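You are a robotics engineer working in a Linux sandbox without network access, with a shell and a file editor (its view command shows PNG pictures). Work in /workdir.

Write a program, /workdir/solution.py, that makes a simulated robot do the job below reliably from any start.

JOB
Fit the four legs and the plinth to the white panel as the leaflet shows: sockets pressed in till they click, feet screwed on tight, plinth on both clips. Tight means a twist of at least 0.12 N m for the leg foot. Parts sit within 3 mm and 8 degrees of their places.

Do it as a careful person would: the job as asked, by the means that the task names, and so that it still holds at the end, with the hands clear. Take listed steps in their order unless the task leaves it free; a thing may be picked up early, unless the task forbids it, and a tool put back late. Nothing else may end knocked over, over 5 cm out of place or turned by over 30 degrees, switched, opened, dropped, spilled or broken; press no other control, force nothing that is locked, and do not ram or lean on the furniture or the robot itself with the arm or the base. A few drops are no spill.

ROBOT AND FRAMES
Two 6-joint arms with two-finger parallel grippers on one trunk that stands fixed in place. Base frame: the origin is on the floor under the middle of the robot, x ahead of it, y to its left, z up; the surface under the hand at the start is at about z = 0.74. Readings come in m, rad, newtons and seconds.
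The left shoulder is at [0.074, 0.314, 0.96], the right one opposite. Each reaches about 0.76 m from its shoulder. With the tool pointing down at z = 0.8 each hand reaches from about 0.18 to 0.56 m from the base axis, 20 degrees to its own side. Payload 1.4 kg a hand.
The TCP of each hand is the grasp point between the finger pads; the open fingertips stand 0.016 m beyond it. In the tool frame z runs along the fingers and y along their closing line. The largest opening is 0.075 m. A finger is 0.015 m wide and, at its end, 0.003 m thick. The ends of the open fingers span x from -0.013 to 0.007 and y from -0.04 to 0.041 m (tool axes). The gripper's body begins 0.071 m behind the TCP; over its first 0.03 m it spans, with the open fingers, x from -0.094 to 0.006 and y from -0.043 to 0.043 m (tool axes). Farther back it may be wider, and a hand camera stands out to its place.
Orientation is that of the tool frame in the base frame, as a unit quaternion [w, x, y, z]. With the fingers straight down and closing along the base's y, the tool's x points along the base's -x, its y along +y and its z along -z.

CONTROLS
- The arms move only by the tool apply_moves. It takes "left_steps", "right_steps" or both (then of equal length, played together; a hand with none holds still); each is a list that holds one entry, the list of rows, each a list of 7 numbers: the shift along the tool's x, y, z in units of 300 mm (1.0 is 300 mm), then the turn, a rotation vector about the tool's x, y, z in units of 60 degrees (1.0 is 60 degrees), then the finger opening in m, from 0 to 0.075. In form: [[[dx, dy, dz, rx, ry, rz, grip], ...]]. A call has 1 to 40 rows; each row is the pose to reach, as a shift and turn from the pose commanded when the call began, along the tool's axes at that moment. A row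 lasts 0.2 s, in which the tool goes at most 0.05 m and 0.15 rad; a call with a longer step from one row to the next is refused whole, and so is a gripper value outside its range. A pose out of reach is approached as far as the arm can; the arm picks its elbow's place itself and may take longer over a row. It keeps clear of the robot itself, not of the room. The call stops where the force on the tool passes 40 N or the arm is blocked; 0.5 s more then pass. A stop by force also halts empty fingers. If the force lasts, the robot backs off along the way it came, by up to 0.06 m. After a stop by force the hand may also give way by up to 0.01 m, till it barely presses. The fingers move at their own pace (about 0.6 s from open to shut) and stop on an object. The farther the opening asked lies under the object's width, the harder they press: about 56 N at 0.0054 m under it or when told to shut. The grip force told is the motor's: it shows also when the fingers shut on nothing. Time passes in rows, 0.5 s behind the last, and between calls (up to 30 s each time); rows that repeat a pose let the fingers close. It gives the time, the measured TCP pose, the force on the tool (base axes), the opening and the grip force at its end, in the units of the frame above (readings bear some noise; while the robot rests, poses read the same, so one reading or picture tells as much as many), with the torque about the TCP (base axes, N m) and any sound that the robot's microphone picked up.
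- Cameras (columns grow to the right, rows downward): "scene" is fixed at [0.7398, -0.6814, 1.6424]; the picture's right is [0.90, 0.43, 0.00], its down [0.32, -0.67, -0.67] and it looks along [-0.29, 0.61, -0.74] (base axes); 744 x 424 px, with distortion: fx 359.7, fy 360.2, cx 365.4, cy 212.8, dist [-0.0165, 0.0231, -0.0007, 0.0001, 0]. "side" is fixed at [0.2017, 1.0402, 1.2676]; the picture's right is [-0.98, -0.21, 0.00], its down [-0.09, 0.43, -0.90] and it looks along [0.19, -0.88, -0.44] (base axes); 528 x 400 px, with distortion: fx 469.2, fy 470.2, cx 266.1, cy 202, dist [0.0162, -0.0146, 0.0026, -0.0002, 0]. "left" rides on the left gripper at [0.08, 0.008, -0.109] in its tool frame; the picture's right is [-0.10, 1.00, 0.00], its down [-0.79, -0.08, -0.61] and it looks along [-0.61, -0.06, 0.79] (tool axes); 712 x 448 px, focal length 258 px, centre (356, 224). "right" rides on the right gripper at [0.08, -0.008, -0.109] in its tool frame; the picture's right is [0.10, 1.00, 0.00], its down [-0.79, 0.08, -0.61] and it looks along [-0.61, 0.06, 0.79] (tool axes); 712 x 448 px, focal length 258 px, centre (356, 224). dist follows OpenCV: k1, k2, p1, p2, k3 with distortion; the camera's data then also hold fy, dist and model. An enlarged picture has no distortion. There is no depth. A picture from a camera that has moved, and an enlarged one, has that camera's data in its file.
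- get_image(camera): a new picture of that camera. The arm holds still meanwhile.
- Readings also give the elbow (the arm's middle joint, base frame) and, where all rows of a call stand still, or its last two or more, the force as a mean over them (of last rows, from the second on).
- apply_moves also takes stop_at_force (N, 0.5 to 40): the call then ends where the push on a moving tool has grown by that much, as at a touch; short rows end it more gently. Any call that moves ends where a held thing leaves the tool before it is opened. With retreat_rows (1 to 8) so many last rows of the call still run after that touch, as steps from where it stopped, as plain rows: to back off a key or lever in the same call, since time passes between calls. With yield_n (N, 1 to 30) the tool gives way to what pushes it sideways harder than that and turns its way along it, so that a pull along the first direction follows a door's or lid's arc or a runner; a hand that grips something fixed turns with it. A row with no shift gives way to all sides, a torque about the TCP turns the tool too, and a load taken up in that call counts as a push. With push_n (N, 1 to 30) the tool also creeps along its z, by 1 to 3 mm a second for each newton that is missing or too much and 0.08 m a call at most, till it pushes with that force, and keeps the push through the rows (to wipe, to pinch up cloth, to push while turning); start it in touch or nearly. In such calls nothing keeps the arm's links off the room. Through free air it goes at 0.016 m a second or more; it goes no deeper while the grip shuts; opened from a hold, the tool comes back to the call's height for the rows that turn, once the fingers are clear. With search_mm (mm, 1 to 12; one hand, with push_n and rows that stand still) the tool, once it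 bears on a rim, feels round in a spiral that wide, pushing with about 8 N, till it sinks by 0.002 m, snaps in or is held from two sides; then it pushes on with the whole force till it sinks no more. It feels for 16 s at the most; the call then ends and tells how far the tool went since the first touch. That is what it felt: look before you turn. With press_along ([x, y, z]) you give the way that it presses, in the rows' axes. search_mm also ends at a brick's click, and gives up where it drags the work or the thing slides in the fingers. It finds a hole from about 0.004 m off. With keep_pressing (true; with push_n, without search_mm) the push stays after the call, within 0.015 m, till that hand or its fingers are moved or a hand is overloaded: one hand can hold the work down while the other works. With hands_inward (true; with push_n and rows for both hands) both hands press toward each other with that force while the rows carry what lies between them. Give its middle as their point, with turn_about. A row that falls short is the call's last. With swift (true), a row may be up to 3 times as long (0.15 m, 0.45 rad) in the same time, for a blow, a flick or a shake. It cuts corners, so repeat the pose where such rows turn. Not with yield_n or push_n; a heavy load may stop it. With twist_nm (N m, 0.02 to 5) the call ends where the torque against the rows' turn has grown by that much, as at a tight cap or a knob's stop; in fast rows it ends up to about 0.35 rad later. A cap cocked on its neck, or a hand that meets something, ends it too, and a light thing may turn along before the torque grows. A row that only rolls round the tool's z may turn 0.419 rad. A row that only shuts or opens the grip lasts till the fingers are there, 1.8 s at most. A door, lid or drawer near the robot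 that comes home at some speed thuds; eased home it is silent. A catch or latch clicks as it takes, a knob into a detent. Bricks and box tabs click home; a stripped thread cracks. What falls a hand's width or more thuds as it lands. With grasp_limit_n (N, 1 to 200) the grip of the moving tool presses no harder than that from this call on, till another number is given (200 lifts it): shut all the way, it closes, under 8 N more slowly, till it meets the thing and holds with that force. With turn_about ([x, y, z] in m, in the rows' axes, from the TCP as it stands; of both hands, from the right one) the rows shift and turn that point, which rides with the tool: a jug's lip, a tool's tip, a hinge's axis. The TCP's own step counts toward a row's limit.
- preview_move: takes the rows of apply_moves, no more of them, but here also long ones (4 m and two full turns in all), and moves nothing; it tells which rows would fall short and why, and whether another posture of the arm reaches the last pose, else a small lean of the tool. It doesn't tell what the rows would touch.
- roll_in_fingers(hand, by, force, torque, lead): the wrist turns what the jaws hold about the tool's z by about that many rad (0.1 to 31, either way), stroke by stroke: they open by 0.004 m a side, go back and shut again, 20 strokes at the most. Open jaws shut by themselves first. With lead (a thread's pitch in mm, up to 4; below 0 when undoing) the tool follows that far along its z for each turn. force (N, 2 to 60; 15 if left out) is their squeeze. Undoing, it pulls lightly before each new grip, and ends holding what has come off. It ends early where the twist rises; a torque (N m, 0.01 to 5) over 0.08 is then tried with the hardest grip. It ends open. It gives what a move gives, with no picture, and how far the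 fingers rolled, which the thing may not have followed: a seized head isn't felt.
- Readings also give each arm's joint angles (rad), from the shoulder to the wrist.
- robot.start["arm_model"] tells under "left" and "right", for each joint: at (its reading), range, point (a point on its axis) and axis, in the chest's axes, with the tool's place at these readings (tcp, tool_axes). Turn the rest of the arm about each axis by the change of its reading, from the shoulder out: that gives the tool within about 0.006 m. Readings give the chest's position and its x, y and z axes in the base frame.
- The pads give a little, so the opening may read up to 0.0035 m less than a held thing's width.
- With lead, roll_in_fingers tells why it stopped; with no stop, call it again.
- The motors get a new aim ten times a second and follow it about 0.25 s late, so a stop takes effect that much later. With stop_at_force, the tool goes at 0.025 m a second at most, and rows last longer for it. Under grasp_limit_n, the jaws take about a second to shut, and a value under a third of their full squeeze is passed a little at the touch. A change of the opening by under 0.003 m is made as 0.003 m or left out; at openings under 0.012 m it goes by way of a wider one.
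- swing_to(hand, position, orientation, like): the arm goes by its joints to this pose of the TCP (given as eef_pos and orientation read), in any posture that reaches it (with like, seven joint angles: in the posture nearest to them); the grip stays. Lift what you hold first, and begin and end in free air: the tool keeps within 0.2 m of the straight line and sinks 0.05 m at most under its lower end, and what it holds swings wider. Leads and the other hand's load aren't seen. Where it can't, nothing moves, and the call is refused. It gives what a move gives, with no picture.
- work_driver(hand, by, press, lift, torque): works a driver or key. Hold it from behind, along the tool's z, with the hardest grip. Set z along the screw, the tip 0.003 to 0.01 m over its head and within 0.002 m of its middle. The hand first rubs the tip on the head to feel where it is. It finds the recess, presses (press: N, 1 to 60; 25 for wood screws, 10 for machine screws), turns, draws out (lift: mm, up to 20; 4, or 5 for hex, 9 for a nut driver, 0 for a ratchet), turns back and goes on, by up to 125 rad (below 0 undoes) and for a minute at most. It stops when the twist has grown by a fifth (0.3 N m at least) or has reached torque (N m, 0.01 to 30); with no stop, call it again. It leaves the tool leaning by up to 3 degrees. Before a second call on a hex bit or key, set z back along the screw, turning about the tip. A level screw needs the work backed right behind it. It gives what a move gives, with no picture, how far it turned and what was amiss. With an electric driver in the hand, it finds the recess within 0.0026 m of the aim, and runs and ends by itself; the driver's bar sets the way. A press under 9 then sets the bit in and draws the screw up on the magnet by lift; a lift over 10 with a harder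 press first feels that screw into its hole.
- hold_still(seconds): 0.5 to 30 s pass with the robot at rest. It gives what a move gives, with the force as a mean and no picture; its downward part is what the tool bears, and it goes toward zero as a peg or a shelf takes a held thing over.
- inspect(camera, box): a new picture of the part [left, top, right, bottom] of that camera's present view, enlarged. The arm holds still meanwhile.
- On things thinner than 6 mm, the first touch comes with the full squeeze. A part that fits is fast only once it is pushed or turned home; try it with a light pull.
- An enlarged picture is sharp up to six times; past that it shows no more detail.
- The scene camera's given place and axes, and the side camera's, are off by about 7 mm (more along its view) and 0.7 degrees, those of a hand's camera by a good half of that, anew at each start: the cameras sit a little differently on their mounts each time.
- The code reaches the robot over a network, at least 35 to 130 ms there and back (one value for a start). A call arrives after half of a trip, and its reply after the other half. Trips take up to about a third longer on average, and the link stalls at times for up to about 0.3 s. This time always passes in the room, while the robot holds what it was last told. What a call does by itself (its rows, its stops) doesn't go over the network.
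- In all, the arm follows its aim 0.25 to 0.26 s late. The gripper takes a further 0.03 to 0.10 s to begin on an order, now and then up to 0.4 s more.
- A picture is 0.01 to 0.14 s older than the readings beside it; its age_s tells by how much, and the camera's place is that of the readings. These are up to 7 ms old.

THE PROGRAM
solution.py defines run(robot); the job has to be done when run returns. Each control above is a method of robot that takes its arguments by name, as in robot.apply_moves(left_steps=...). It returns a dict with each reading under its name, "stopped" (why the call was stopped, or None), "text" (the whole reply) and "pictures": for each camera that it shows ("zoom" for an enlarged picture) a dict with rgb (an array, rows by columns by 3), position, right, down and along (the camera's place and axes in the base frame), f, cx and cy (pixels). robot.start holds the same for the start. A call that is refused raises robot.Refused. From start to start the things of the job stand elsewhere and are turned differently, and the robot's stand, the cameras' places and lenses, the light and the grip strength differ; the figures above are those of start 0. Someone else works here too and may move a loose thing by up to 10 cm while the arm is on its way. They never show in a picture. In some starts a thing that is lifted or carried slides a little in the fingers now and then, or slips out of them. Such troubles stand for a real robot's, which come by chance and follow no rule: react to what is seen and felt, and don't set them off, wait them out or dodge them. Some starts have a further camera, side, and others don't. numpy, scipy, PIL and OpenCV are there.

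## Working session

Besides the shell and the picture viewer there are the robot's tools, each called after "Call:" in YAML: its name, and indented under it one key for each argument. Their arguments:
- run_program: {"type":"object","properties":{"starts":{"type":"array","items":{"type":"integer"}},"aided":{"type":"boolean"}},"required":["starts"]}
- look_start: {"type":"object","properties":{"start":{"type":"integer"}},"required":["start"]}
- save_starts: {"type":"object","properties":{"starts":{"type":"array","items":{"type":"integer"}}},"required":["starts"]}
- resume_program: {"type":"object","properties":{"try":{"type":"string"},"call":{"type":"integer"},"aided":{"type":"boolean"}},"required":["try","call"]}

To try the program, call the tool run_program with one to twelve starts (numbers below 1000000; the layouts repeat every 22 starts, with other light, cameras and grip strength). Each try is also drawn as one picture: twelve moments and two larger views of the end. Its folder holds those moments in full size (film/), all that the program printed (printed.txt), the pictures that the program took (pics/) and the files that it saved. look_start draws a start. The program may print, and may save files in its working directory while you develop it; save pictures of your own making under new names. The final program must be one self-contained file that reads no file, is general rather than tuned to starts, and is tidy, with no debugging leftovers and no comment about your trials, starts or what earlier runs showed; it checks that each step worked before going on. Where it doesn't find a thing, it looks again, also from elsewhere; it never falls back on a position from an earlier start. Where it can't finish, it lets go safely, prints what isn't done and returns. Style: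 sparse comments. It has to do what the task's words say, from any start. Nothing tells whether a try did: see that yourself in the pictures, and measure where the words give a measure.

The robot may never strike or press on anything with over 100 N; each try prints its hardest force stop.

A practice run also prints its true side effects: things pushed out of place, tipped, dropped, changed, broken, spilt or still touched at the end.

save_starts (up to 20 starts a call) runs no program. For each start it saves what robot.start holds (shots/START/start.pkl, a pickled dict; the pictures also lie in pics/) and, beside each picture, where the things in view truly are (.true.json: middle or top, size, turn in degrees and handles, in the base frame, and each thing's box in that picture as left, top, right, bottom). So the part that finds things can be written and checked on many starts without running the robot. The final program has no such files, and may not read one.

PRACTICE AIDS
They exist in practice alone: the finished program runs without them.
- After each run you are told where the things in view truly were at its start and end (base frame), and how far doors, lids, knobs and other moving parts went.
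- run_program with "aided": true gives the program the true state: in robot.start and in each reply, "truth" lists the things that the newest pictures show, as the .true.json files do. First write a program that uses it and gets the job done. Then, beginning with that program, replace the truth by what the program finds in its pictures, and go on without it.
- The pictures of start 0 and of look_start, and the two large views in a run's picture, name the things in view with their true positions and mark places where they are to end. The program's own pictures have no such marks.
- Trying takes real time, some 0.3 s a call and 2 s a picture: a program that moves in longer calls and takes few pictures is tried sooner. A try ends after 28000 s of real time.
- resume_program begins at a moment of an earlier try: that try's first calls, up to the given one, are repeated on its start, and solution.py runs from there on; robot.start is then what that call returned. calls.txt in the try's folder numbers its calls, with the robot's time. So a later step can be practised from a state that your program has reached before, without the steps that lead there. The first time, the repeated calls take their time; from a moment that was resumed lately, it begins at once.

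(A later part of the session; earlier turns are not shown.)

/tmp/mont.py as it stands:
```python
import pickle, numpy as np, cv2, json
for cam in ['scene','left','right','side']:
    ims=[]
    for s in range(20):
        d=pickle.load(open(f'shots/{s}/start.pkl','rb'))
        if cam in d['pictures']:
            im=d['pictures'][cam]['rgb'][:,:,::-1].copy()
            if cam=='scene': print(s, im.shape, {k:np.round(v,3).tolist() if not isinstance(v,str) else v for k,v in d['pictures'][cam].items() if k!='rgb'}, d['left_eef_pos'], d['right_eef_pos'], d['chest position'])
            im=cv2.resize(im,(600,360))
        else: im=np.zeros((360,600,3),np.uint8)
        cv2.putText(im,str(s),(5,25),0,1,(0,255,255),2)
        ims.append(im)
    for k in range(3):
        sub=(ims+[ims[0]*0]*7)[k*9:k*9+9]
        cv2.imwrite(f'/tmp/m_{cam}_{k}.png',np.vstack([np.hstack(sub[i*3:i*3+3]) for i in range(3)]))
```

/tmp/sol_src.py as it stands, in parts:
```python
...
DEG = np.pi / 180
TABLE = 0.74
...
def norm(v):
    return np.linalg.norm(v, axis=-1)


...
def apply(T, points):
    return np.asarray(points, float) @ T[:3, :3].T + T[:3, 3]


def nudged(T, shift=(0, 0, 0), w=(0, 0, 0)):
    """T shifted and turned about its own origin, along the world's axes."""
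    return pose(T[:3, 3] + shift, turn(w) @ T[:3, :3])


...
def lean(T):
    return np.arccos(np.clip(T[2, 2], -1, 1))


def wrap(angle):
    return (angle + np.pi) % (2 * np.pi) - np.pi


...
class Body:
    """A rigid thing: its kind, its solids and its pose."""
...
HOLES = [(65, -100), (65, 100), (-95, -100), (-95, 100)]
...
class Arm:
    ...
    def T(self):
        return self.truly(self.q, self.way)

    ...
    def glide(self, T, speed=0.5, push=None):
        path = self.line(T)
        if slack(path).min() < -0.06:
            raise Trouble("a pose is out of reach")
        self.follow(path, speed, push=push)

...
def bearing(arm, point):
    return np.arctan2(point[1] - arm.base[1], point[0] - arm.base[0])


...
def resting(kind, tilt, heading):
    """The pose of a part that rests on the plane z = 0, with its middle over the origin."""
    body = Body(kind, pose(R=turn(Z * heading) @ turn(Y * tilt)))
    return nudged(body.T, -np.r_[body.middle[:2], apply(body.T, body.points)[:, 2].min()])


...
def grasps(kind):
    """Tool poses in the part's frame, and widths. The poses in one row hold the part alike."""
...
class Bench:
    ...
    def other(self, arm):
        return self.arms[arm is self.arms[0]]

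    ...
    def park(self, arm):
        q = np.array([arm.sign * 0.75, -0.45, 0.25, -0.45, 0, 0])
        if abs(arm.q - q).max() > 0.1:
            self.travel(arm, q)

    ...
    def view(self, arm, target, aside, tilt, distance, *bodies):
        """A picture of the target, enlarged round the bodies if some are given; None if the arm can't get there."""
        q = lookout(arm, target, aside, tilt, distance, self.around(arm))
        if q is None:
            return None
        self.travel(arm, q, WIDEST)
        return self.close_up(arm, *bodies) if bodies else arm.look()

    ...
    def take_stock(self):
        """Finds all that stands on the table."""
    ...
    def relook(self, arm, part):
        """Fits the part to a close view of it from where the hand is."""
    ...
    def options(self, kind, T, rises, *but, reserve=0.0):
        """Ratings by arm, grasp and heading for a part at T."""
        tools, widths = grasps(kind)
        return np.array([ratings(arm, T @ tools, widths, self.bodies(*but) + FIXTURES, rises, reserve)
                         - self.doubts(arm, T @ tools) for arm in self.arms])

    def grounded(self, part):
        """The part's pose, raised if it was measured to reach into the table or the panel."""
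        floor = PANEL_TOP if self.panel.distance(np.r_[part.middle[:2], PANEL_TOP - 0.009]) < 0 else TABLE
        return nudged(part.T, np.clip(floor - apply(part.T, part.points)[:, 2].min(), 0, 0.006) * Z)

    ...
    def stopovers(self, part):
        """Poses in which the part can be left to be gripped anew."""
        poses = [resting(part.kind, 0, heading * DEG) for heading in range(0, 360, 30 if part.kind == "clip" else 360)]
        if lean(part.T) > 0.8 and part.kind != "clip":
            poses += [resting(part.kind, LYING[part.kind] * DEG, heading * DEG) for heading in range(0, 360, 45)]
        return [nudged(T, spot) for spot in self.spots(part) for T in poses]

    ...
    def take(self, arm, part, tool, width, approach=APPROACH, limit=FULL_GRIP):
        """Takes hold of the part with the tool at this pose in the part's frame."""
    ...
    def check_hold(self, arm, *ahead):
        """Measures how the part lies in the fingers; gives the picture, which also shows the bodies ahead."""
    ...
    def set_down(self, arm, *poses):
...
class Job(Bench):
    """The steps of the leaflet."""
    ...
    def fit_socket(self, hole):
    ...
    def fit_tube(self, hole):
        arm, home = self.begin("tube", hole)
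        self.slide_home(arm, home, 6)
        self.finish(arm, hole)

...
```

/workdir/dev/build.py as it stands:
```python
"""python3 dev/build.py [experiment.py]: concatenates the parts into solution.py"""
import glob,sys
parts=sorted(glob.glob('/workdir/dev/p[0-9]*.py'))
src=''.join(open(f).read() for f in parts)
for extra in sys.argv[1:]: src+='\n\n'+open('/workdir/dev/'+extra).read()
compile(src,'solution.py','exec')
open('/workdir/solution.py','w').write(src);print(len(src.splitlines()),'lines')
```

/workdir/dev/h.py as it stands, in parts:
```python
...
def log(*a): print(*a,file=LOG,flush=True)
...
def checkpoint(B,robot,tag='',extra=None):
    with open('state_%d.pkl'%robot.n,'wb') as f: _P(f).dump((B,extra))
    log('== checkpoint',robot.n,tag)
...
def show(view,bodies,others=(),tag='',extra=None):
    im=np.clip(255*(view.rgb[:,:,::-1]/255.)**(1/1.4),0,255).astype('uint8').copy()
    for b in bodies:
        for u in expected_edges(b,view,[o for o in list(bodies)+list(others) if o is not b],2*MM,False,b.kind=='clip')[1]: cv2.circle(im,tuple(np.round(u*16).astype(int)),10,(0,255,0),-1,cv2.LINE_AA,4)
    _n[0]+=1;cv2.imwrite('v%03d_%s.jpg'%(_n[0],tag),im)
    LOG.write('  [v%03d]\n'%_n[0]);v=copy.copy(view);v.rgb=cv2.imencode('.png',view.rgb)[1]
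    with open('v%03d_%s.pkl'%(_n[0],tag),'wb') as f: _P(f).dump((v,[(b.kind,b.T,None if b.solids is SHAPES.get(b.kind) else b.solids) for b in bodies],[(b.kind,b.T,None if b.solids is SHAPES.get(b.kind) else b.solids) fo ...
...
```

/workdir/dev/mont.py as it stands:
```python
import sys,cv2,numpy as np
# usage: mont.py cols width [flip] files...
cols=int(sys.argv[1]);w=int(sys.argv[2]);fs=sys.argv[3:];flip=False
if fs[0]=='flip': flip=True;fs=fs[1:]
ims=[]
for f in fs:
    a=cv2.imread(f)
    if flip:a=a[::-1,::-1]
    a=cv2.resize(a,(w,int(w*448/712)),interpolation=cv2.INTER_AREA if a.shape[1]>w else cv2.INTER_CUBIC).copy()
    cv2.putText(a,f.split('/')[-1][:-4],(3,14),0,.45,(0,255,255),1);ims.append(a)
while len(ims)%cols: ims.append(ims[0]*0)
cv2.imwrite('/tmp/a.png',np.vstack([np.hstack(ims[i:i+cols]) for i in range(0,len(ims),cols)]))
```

View /tmp/a.png

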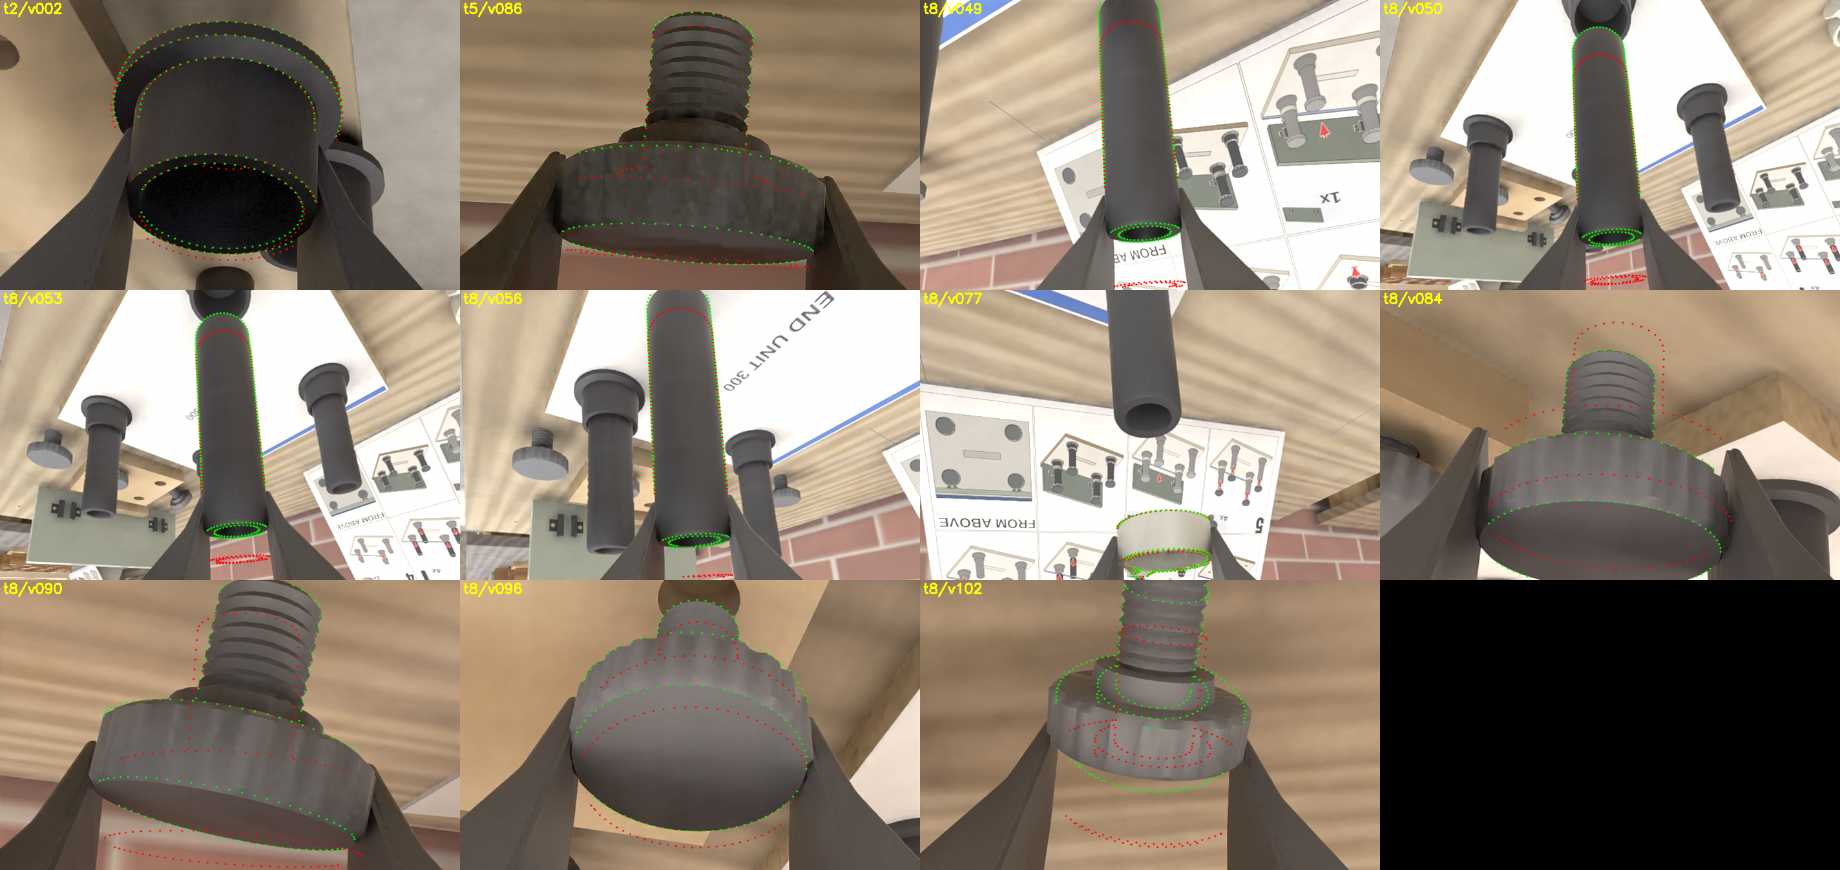

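```bash
cd /workdir/dev && cat > e12.py <<'E'
def run2(robot):
    B=Job(robot);B.take_stock()
    tube=min(B.loose('tube'),key=lambda p:norm(p.middle-[0.45,0.35,0.8]))
    fake=Body('tube',nudged(resting('tube',90*DEG,0),tube.middle*[1,1,0]+TABLE*Z));B.things.remove(tube);B.things.append(fake)
    stops=[T for T in B.stopovers(fake) if lean(T)>0.8]
    B.things.remove(fake);B.things.append(tube)
    start=B.options('tube',B.grounded(tube),(0.035,),tube)
    mids=np.array([B.options('tube',T,(0.035,),tube).max(2) for T in stops])
    both=np.minimum(mids,start.max(2));i,side,k=np.unravel_index(both.argmax(),both.shape);log('best',both.max(),side,k,stops[i][:3,3])
    arm=B.arms[side];B.park(B.other(arm))
    B.take(arm,tube,grasps('tube')[0][k,start[side,k].argmax()],0.034)
    arm.glide(nudged(arm.T,0.035*Z),0.2);B.check_hold(arm)
    B.set_down(arm,stops[i]);B.relook(arm,tube)
    log('tube',tube.T[:3,3],tube.T[:3,2]);checkpoint(B,robot,'lying')
    for end,sign in ((0,1),(0.126,-1)):
        p=apply(tube.T,end*Z);d=sign*tube.T[:3,2]
        for tilt in (40,65):
            v=B.view(arm,p,wrap(np.arctan2(d[1],d[0])-bearing(arm,p))/DEG,tilt,0.25,tube)
            if v: show(v,[],[],'end')
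    B.take_stock();checkpoint(B,robot,'stock')
    t=[p for p in B.loose('tube') if lean(p.T)>0.8]
    log([(p.T[:3,3],p.T[:3,2]) for p in t])
    B.fit_socket(HOLES[1])
    loose=B.loose;B.loose=lambda kind: t if kind=='tube' else loose(kind)
    B.fit_tube(HOLES[1])
E
python3 build.py h.py e12.py
```

```text
2419 lines
```

Call:
run_program:
  starts: [3]
  aided: true

```text
start 3: the program ran to its end; ended at 124 s after 83 calls; force stops 0; side effects: lg tube2 is still touched; picture: runs/049_start3/film.png
truly, at the start (base frame, m): leg tube middle [0.367, 0.498, 0.803], turned 76.0 degrees; leg tube middle [0.538, 0.553, 0.803], turned -91.0 degrees; leg tube middle [0.558, 0.332, 0.803], turned 159.0 degrees; leg tube middle [0.435, 0.505, 0.803], turned -42.0 degrees; plinth clip middle [0.622, 0.422, 0.748], turned 1.0 degrees; plinth clip middle [0.537, 0.405, 0.748], turned -128.0 degrees; plinth board middle [0.495, -0.309, 0.82], turned 175.0 degrees; leg socket middle [0.293, 0.571, 0.76], turned 16.0 degrees; leg socket middle [0.299, 0.324, 0.761], turned 38.0 degrees; leg socket middle [0.444, 0.414, 0.767], turned -90.0 degrees; leg socket middle [0.3, 0.408, 0.761], turned 172.0 degrees; leg foot middle [0.338, -0.126, 0.762], turned -115.0 degrees; leg foot middle [0.547, -0.414, 0.762], turned -106.0 degrees; leg foot middle [0.337, -0.213, 0.762], turned -71.0 degrees; leg foot middle [0.636, -0.115, 0.762], turned -154.0 degrees; end unit floor middle [0.46, 0.1, 0.749], turned -90.0 degrees
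truly, at the end (base frame, m): leg tube middle [0.367, 0.498, 0.803], turned 76.0 degrees; leg tube middle [0.538, 0.553, 0.803], turned -91.0 degrees; leg tube middle [0.557, 0.332, 0.832], turned 159.0 degrees; leg tube middle [0.435, 0.505, 0.803], turned -42.0 degrees; plinth clip middle [0.622, 0.422, 0.748], turned 1.0 degrees; plinth clip middle [0.537, 0.405, 0.748], turned -128.0 degrees; plinth board middle [0.495, -0.309, 0.82], turned 175.0 degrees; leg socket middle [0.293, 0.571, 0.76], turned 16.0 degrees; leg socket middle [0.299, 0.324, 0.761], turned 38.0 degrees; leg socket middle [0.444, 0.414, 0.767], turned -90.0 degrees; leg socket middle [0.3, 0.408, 0.761], turned 172.0 degrees; leg foot middle [0.338, -0.126, 0.762], turned -115.0 degrees; leg foot middle [0.547, -0.414, 0.762], turned -106.0 degrees; leg foot middle [0.337, -0.213, 0.762], turned -71.0 degrees; leg foot middle [0.636, -0.115, 0.762], turned -154.0 degrees; socket block middle [0.4, 0.37, 0.749], turned -90.0 degrees
part, T = arm.held, self.turned(arm, poses, (0.035,))
                        ~~~~~~~~~~~^^^^^^^^^^^^^^^^^^^^^^
  File "solution.py", line 1610, in turned
    raise Trouble(f"the {arm.held.kind} can't be brought there as it is held")
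<run_path>.Trouble: the tube can't be brought there as it is held
```

```bash
cd /workdir && dev/L 049_start3 | grep -v '^  \[v' | cut -c1-200 | tail -52; cd runs/049_start3; python3 ../../dev/mont.py 3 600 v*end.jpg v004*.jpg
```

```text
  #3 t1 swing_to {'hand': 'right'} 
  #5 t6 swing_to {'hand': 'left'} 
stock [('tube', 0.92, [0.561, 0.334, 0.802], 1), ('tube', 0.88, [0.436, 0.508, 0.803], 1), ('tube', 0.82, [0.54, 0.556, 0.802], 1), ('tube', 0.82, [0.368, 0.501, 0.803], 0), ('socket', 0.85, [0.301, 0
best 2.0256968219460076 0 18 [0.4506 0.126  0.7749]
relook tube 0.89 98 [-2.1 -0.7  1.5 -3.8  5.4  0.2]
grasp miss [ 0.8  0.3  0.6  1.1  1.7 -0.6] open 0.066
  width 0.0326 0.034
hold 0.90/105 0.90/105 [-0.7 -0.4  0.6 -9.9  3.3  5.2]
Traceback (most recent call last):
  File "solution.py", line 2371, in run
    try: run2(Logged(robot))
         ~~~~^^^^^^^^^^^^^^^
  File "solution.py", line 2407, in run2
    B.set_down(arm,stops[i]);B.relook(arm,tube)
    ~~~~~~~~~~^^^^^^^^^^^^^^
  File "solution.py", line 1689, in set_down
    part, T = arm.held, self.turned(arm, poses, (0.035,))
                        ~~~~~~~~~~~^^^^^^^^^^^^^^^^^^^^^^
  File "solution.py", line 1610, in turned
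    raise Trouble(f"the {arm.held.kind} can't be brought there as it is held")
<run_path>.Trouble: the tube can't be brought there as it is held

[ WARN:0@0.007] global loadsave.cpp:275 findDecoder imread_('v*end.jpg'): can't open/read file: check file path/integrity
Traceback (most recent call last):
  File "/workdir/runs/049_start3/../../dev/mont.py", line 9, in <module>
    a=cv2.resize(a,(w,int(w*448/712)),interpolation=cv2.INTER_AREA if a.shape[1]>w else cv2.INTER_CUBIC).copy()
                                                                      ^^^^^^^
AttributeError: 'NoneType' object has no attribute 'shape'
```

View /tmp/a.png

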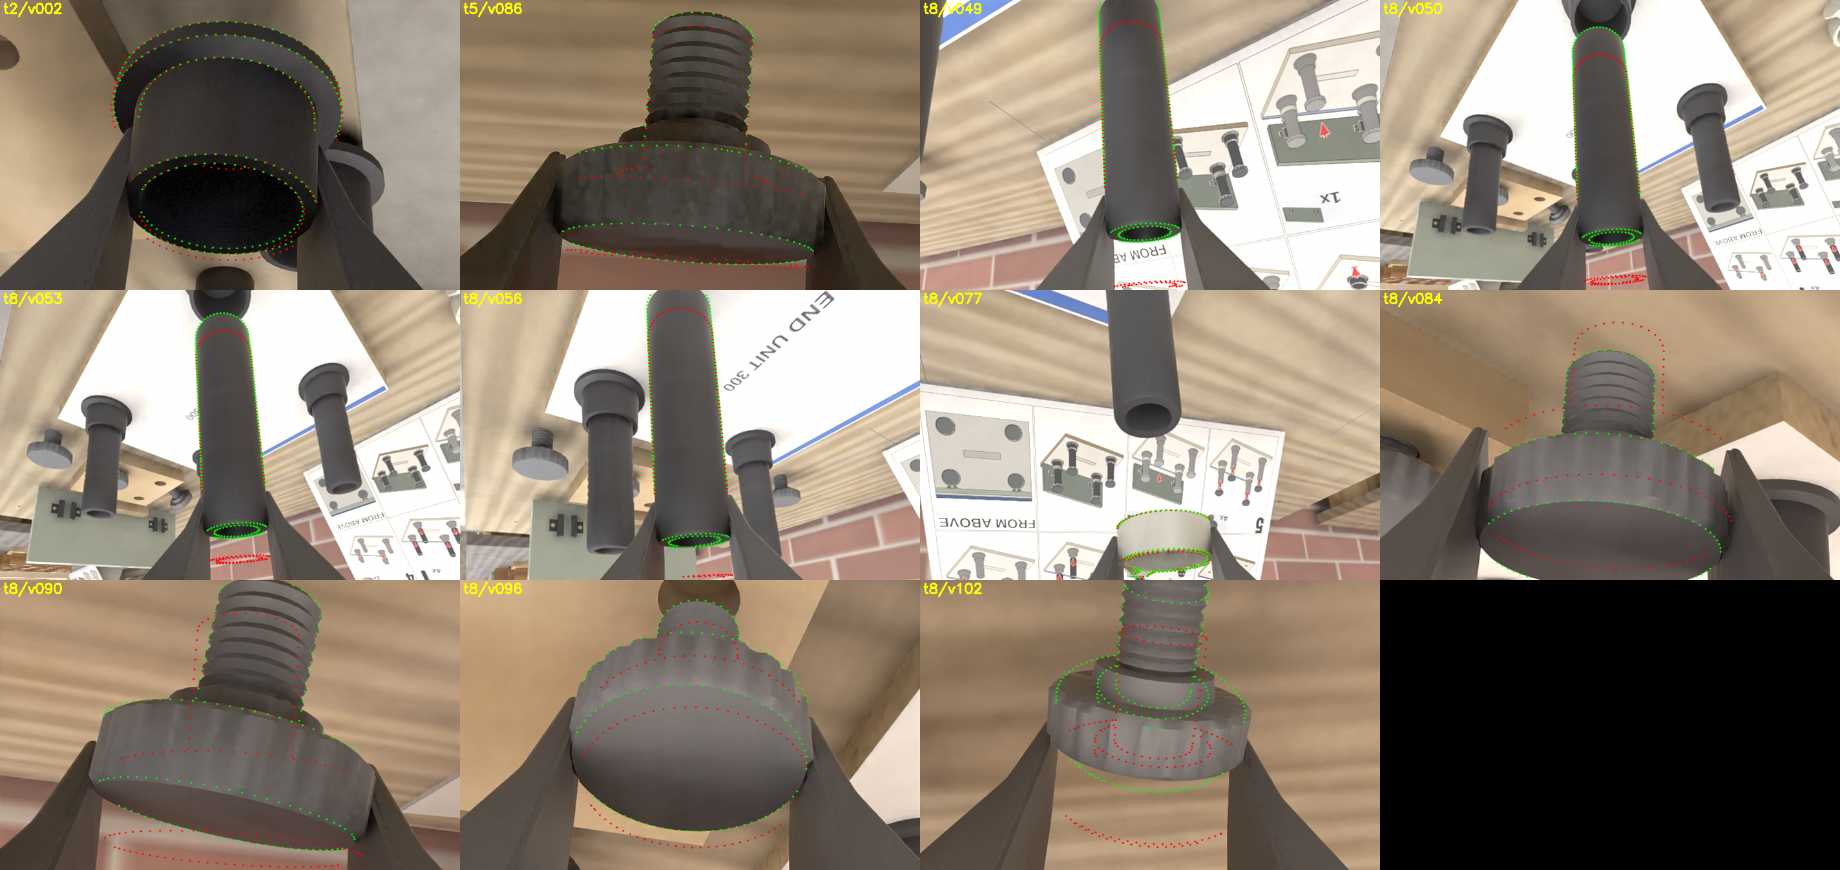

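```bash
cd /workdir; ls; ls dev; wc -l dev/p*.py dev/h.py dev/e12.py; cat dev/e12.py
```

```text
dev
pics
runs
shots
solution.py
start0
L
build.py
e1.py
e10.py
e11.py
e12.py
e2.py
e3.py
e4.py
e5.py
e6.py
e7.py
e8.py
e9.py
h.py
lay.py
ld.py
lib0.py
mon.sh
mont.py
old
p1_math.py
p2_shapes.py
p3_vision.py
p4_arm.py
p5_room.py
p6_find.py
p7_grasp.py
p8_job.py
p9_steps.py
t_hold.py
t_leg.py
t_route.py
tools.py
vidx.py
x1.py
x10.py
x11.py
x12.py
x13.py
x14.py
x15.py
x16.py
x17.py
x18.py
x19.py
x2.py
x20.py
x21.py
x22.py
x23.py
x24.py
x25.py
x26.py
x27.py
x28.py
x29.py
x3.py
x30.py
x31.py
x4.py
x5.py
x6.py
x7.py
x8.py
x9.py
   172 dev/p1_math.py
   168 dev/p2_shapes.py
   176 dev/p3_vision.py
   289 dev/p4_arm.py
   123 dev/p5_room.py
   274 dev/p6_find.py
    71 dev/p7_grasp.py
   436 dev/p8_job.py
   616 dev/p9_steps.py
    65 dev/h.py
    25 dev/e12.py
  2415 total
def run2(robot):
    B=Job(robot);B.take_stock()
    tube=min(B.loose('tube'),key=lambda p:norm(p.middle-[0.45,0.35,0.8]))
    fake=Body('tube',nudged(resting('tube',90*DEG,0),tube.middle*[1,1,0]+TABLE*Z));B.things.remove(tube);B.things.append(fake)
    stops=[T for T in B.stopovers(fake) if lean(T)>0.8]
    B.things.remove(fake);B.things.append(tube)
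    start=B.options('tube',B.grounded(tube),(0.035,),tube)
    mids=np.array([B.options('tube',T,(0.035,),tube).max(2) for T in stops])
    both=np.minimum(mids,start.max(2));i,side,k=np.unravel_index(both.argmax(),both.shape);log('best',both.max(),side,k,stops[i][:3,3])
    arm=B.arms[side];B.park(B.other(arm))
    B.take(arm,tube,grasps('tube')[0][k,start[side,k].argmax()],0.034)
    arm.glide(nudged(arm.T,0.035*Z),0.2);B.check_hold(arm)
    B.set_down(arm,stops[i]);B.relook(arm,tube)
    log('tube',tube.T[:3,3],tube.T[:3,2]);checkpoint(B,robot,'lying')
    for end,sign in ((0,1),(0.126,-1)):
        p=apply(tube.T,end*Z);d=sign*tube.T[:3,2]
        for tilt in (40,65):
            v=B.view(arm,p,wrap(np.arctan2(d[1],d[0])-bearing(arm,p))/DEG,tilt,0.25,tube)
            if v: show(v,[],[],'end')
    B.take_stock();checkpoint(B,robot,'stock')
    t=[p for p in B.loose('tube') if lean(p.T)>0.8]
    log([(p.T[:3,3],p.T[:3,2]) for p in t])
    B.fit_socket(HOLES[1])
    loose=B.loose;B.loose=lambda kind: t if kind=='tube' else loose(kind)
    B.fit_tube(HOLES[1])
```

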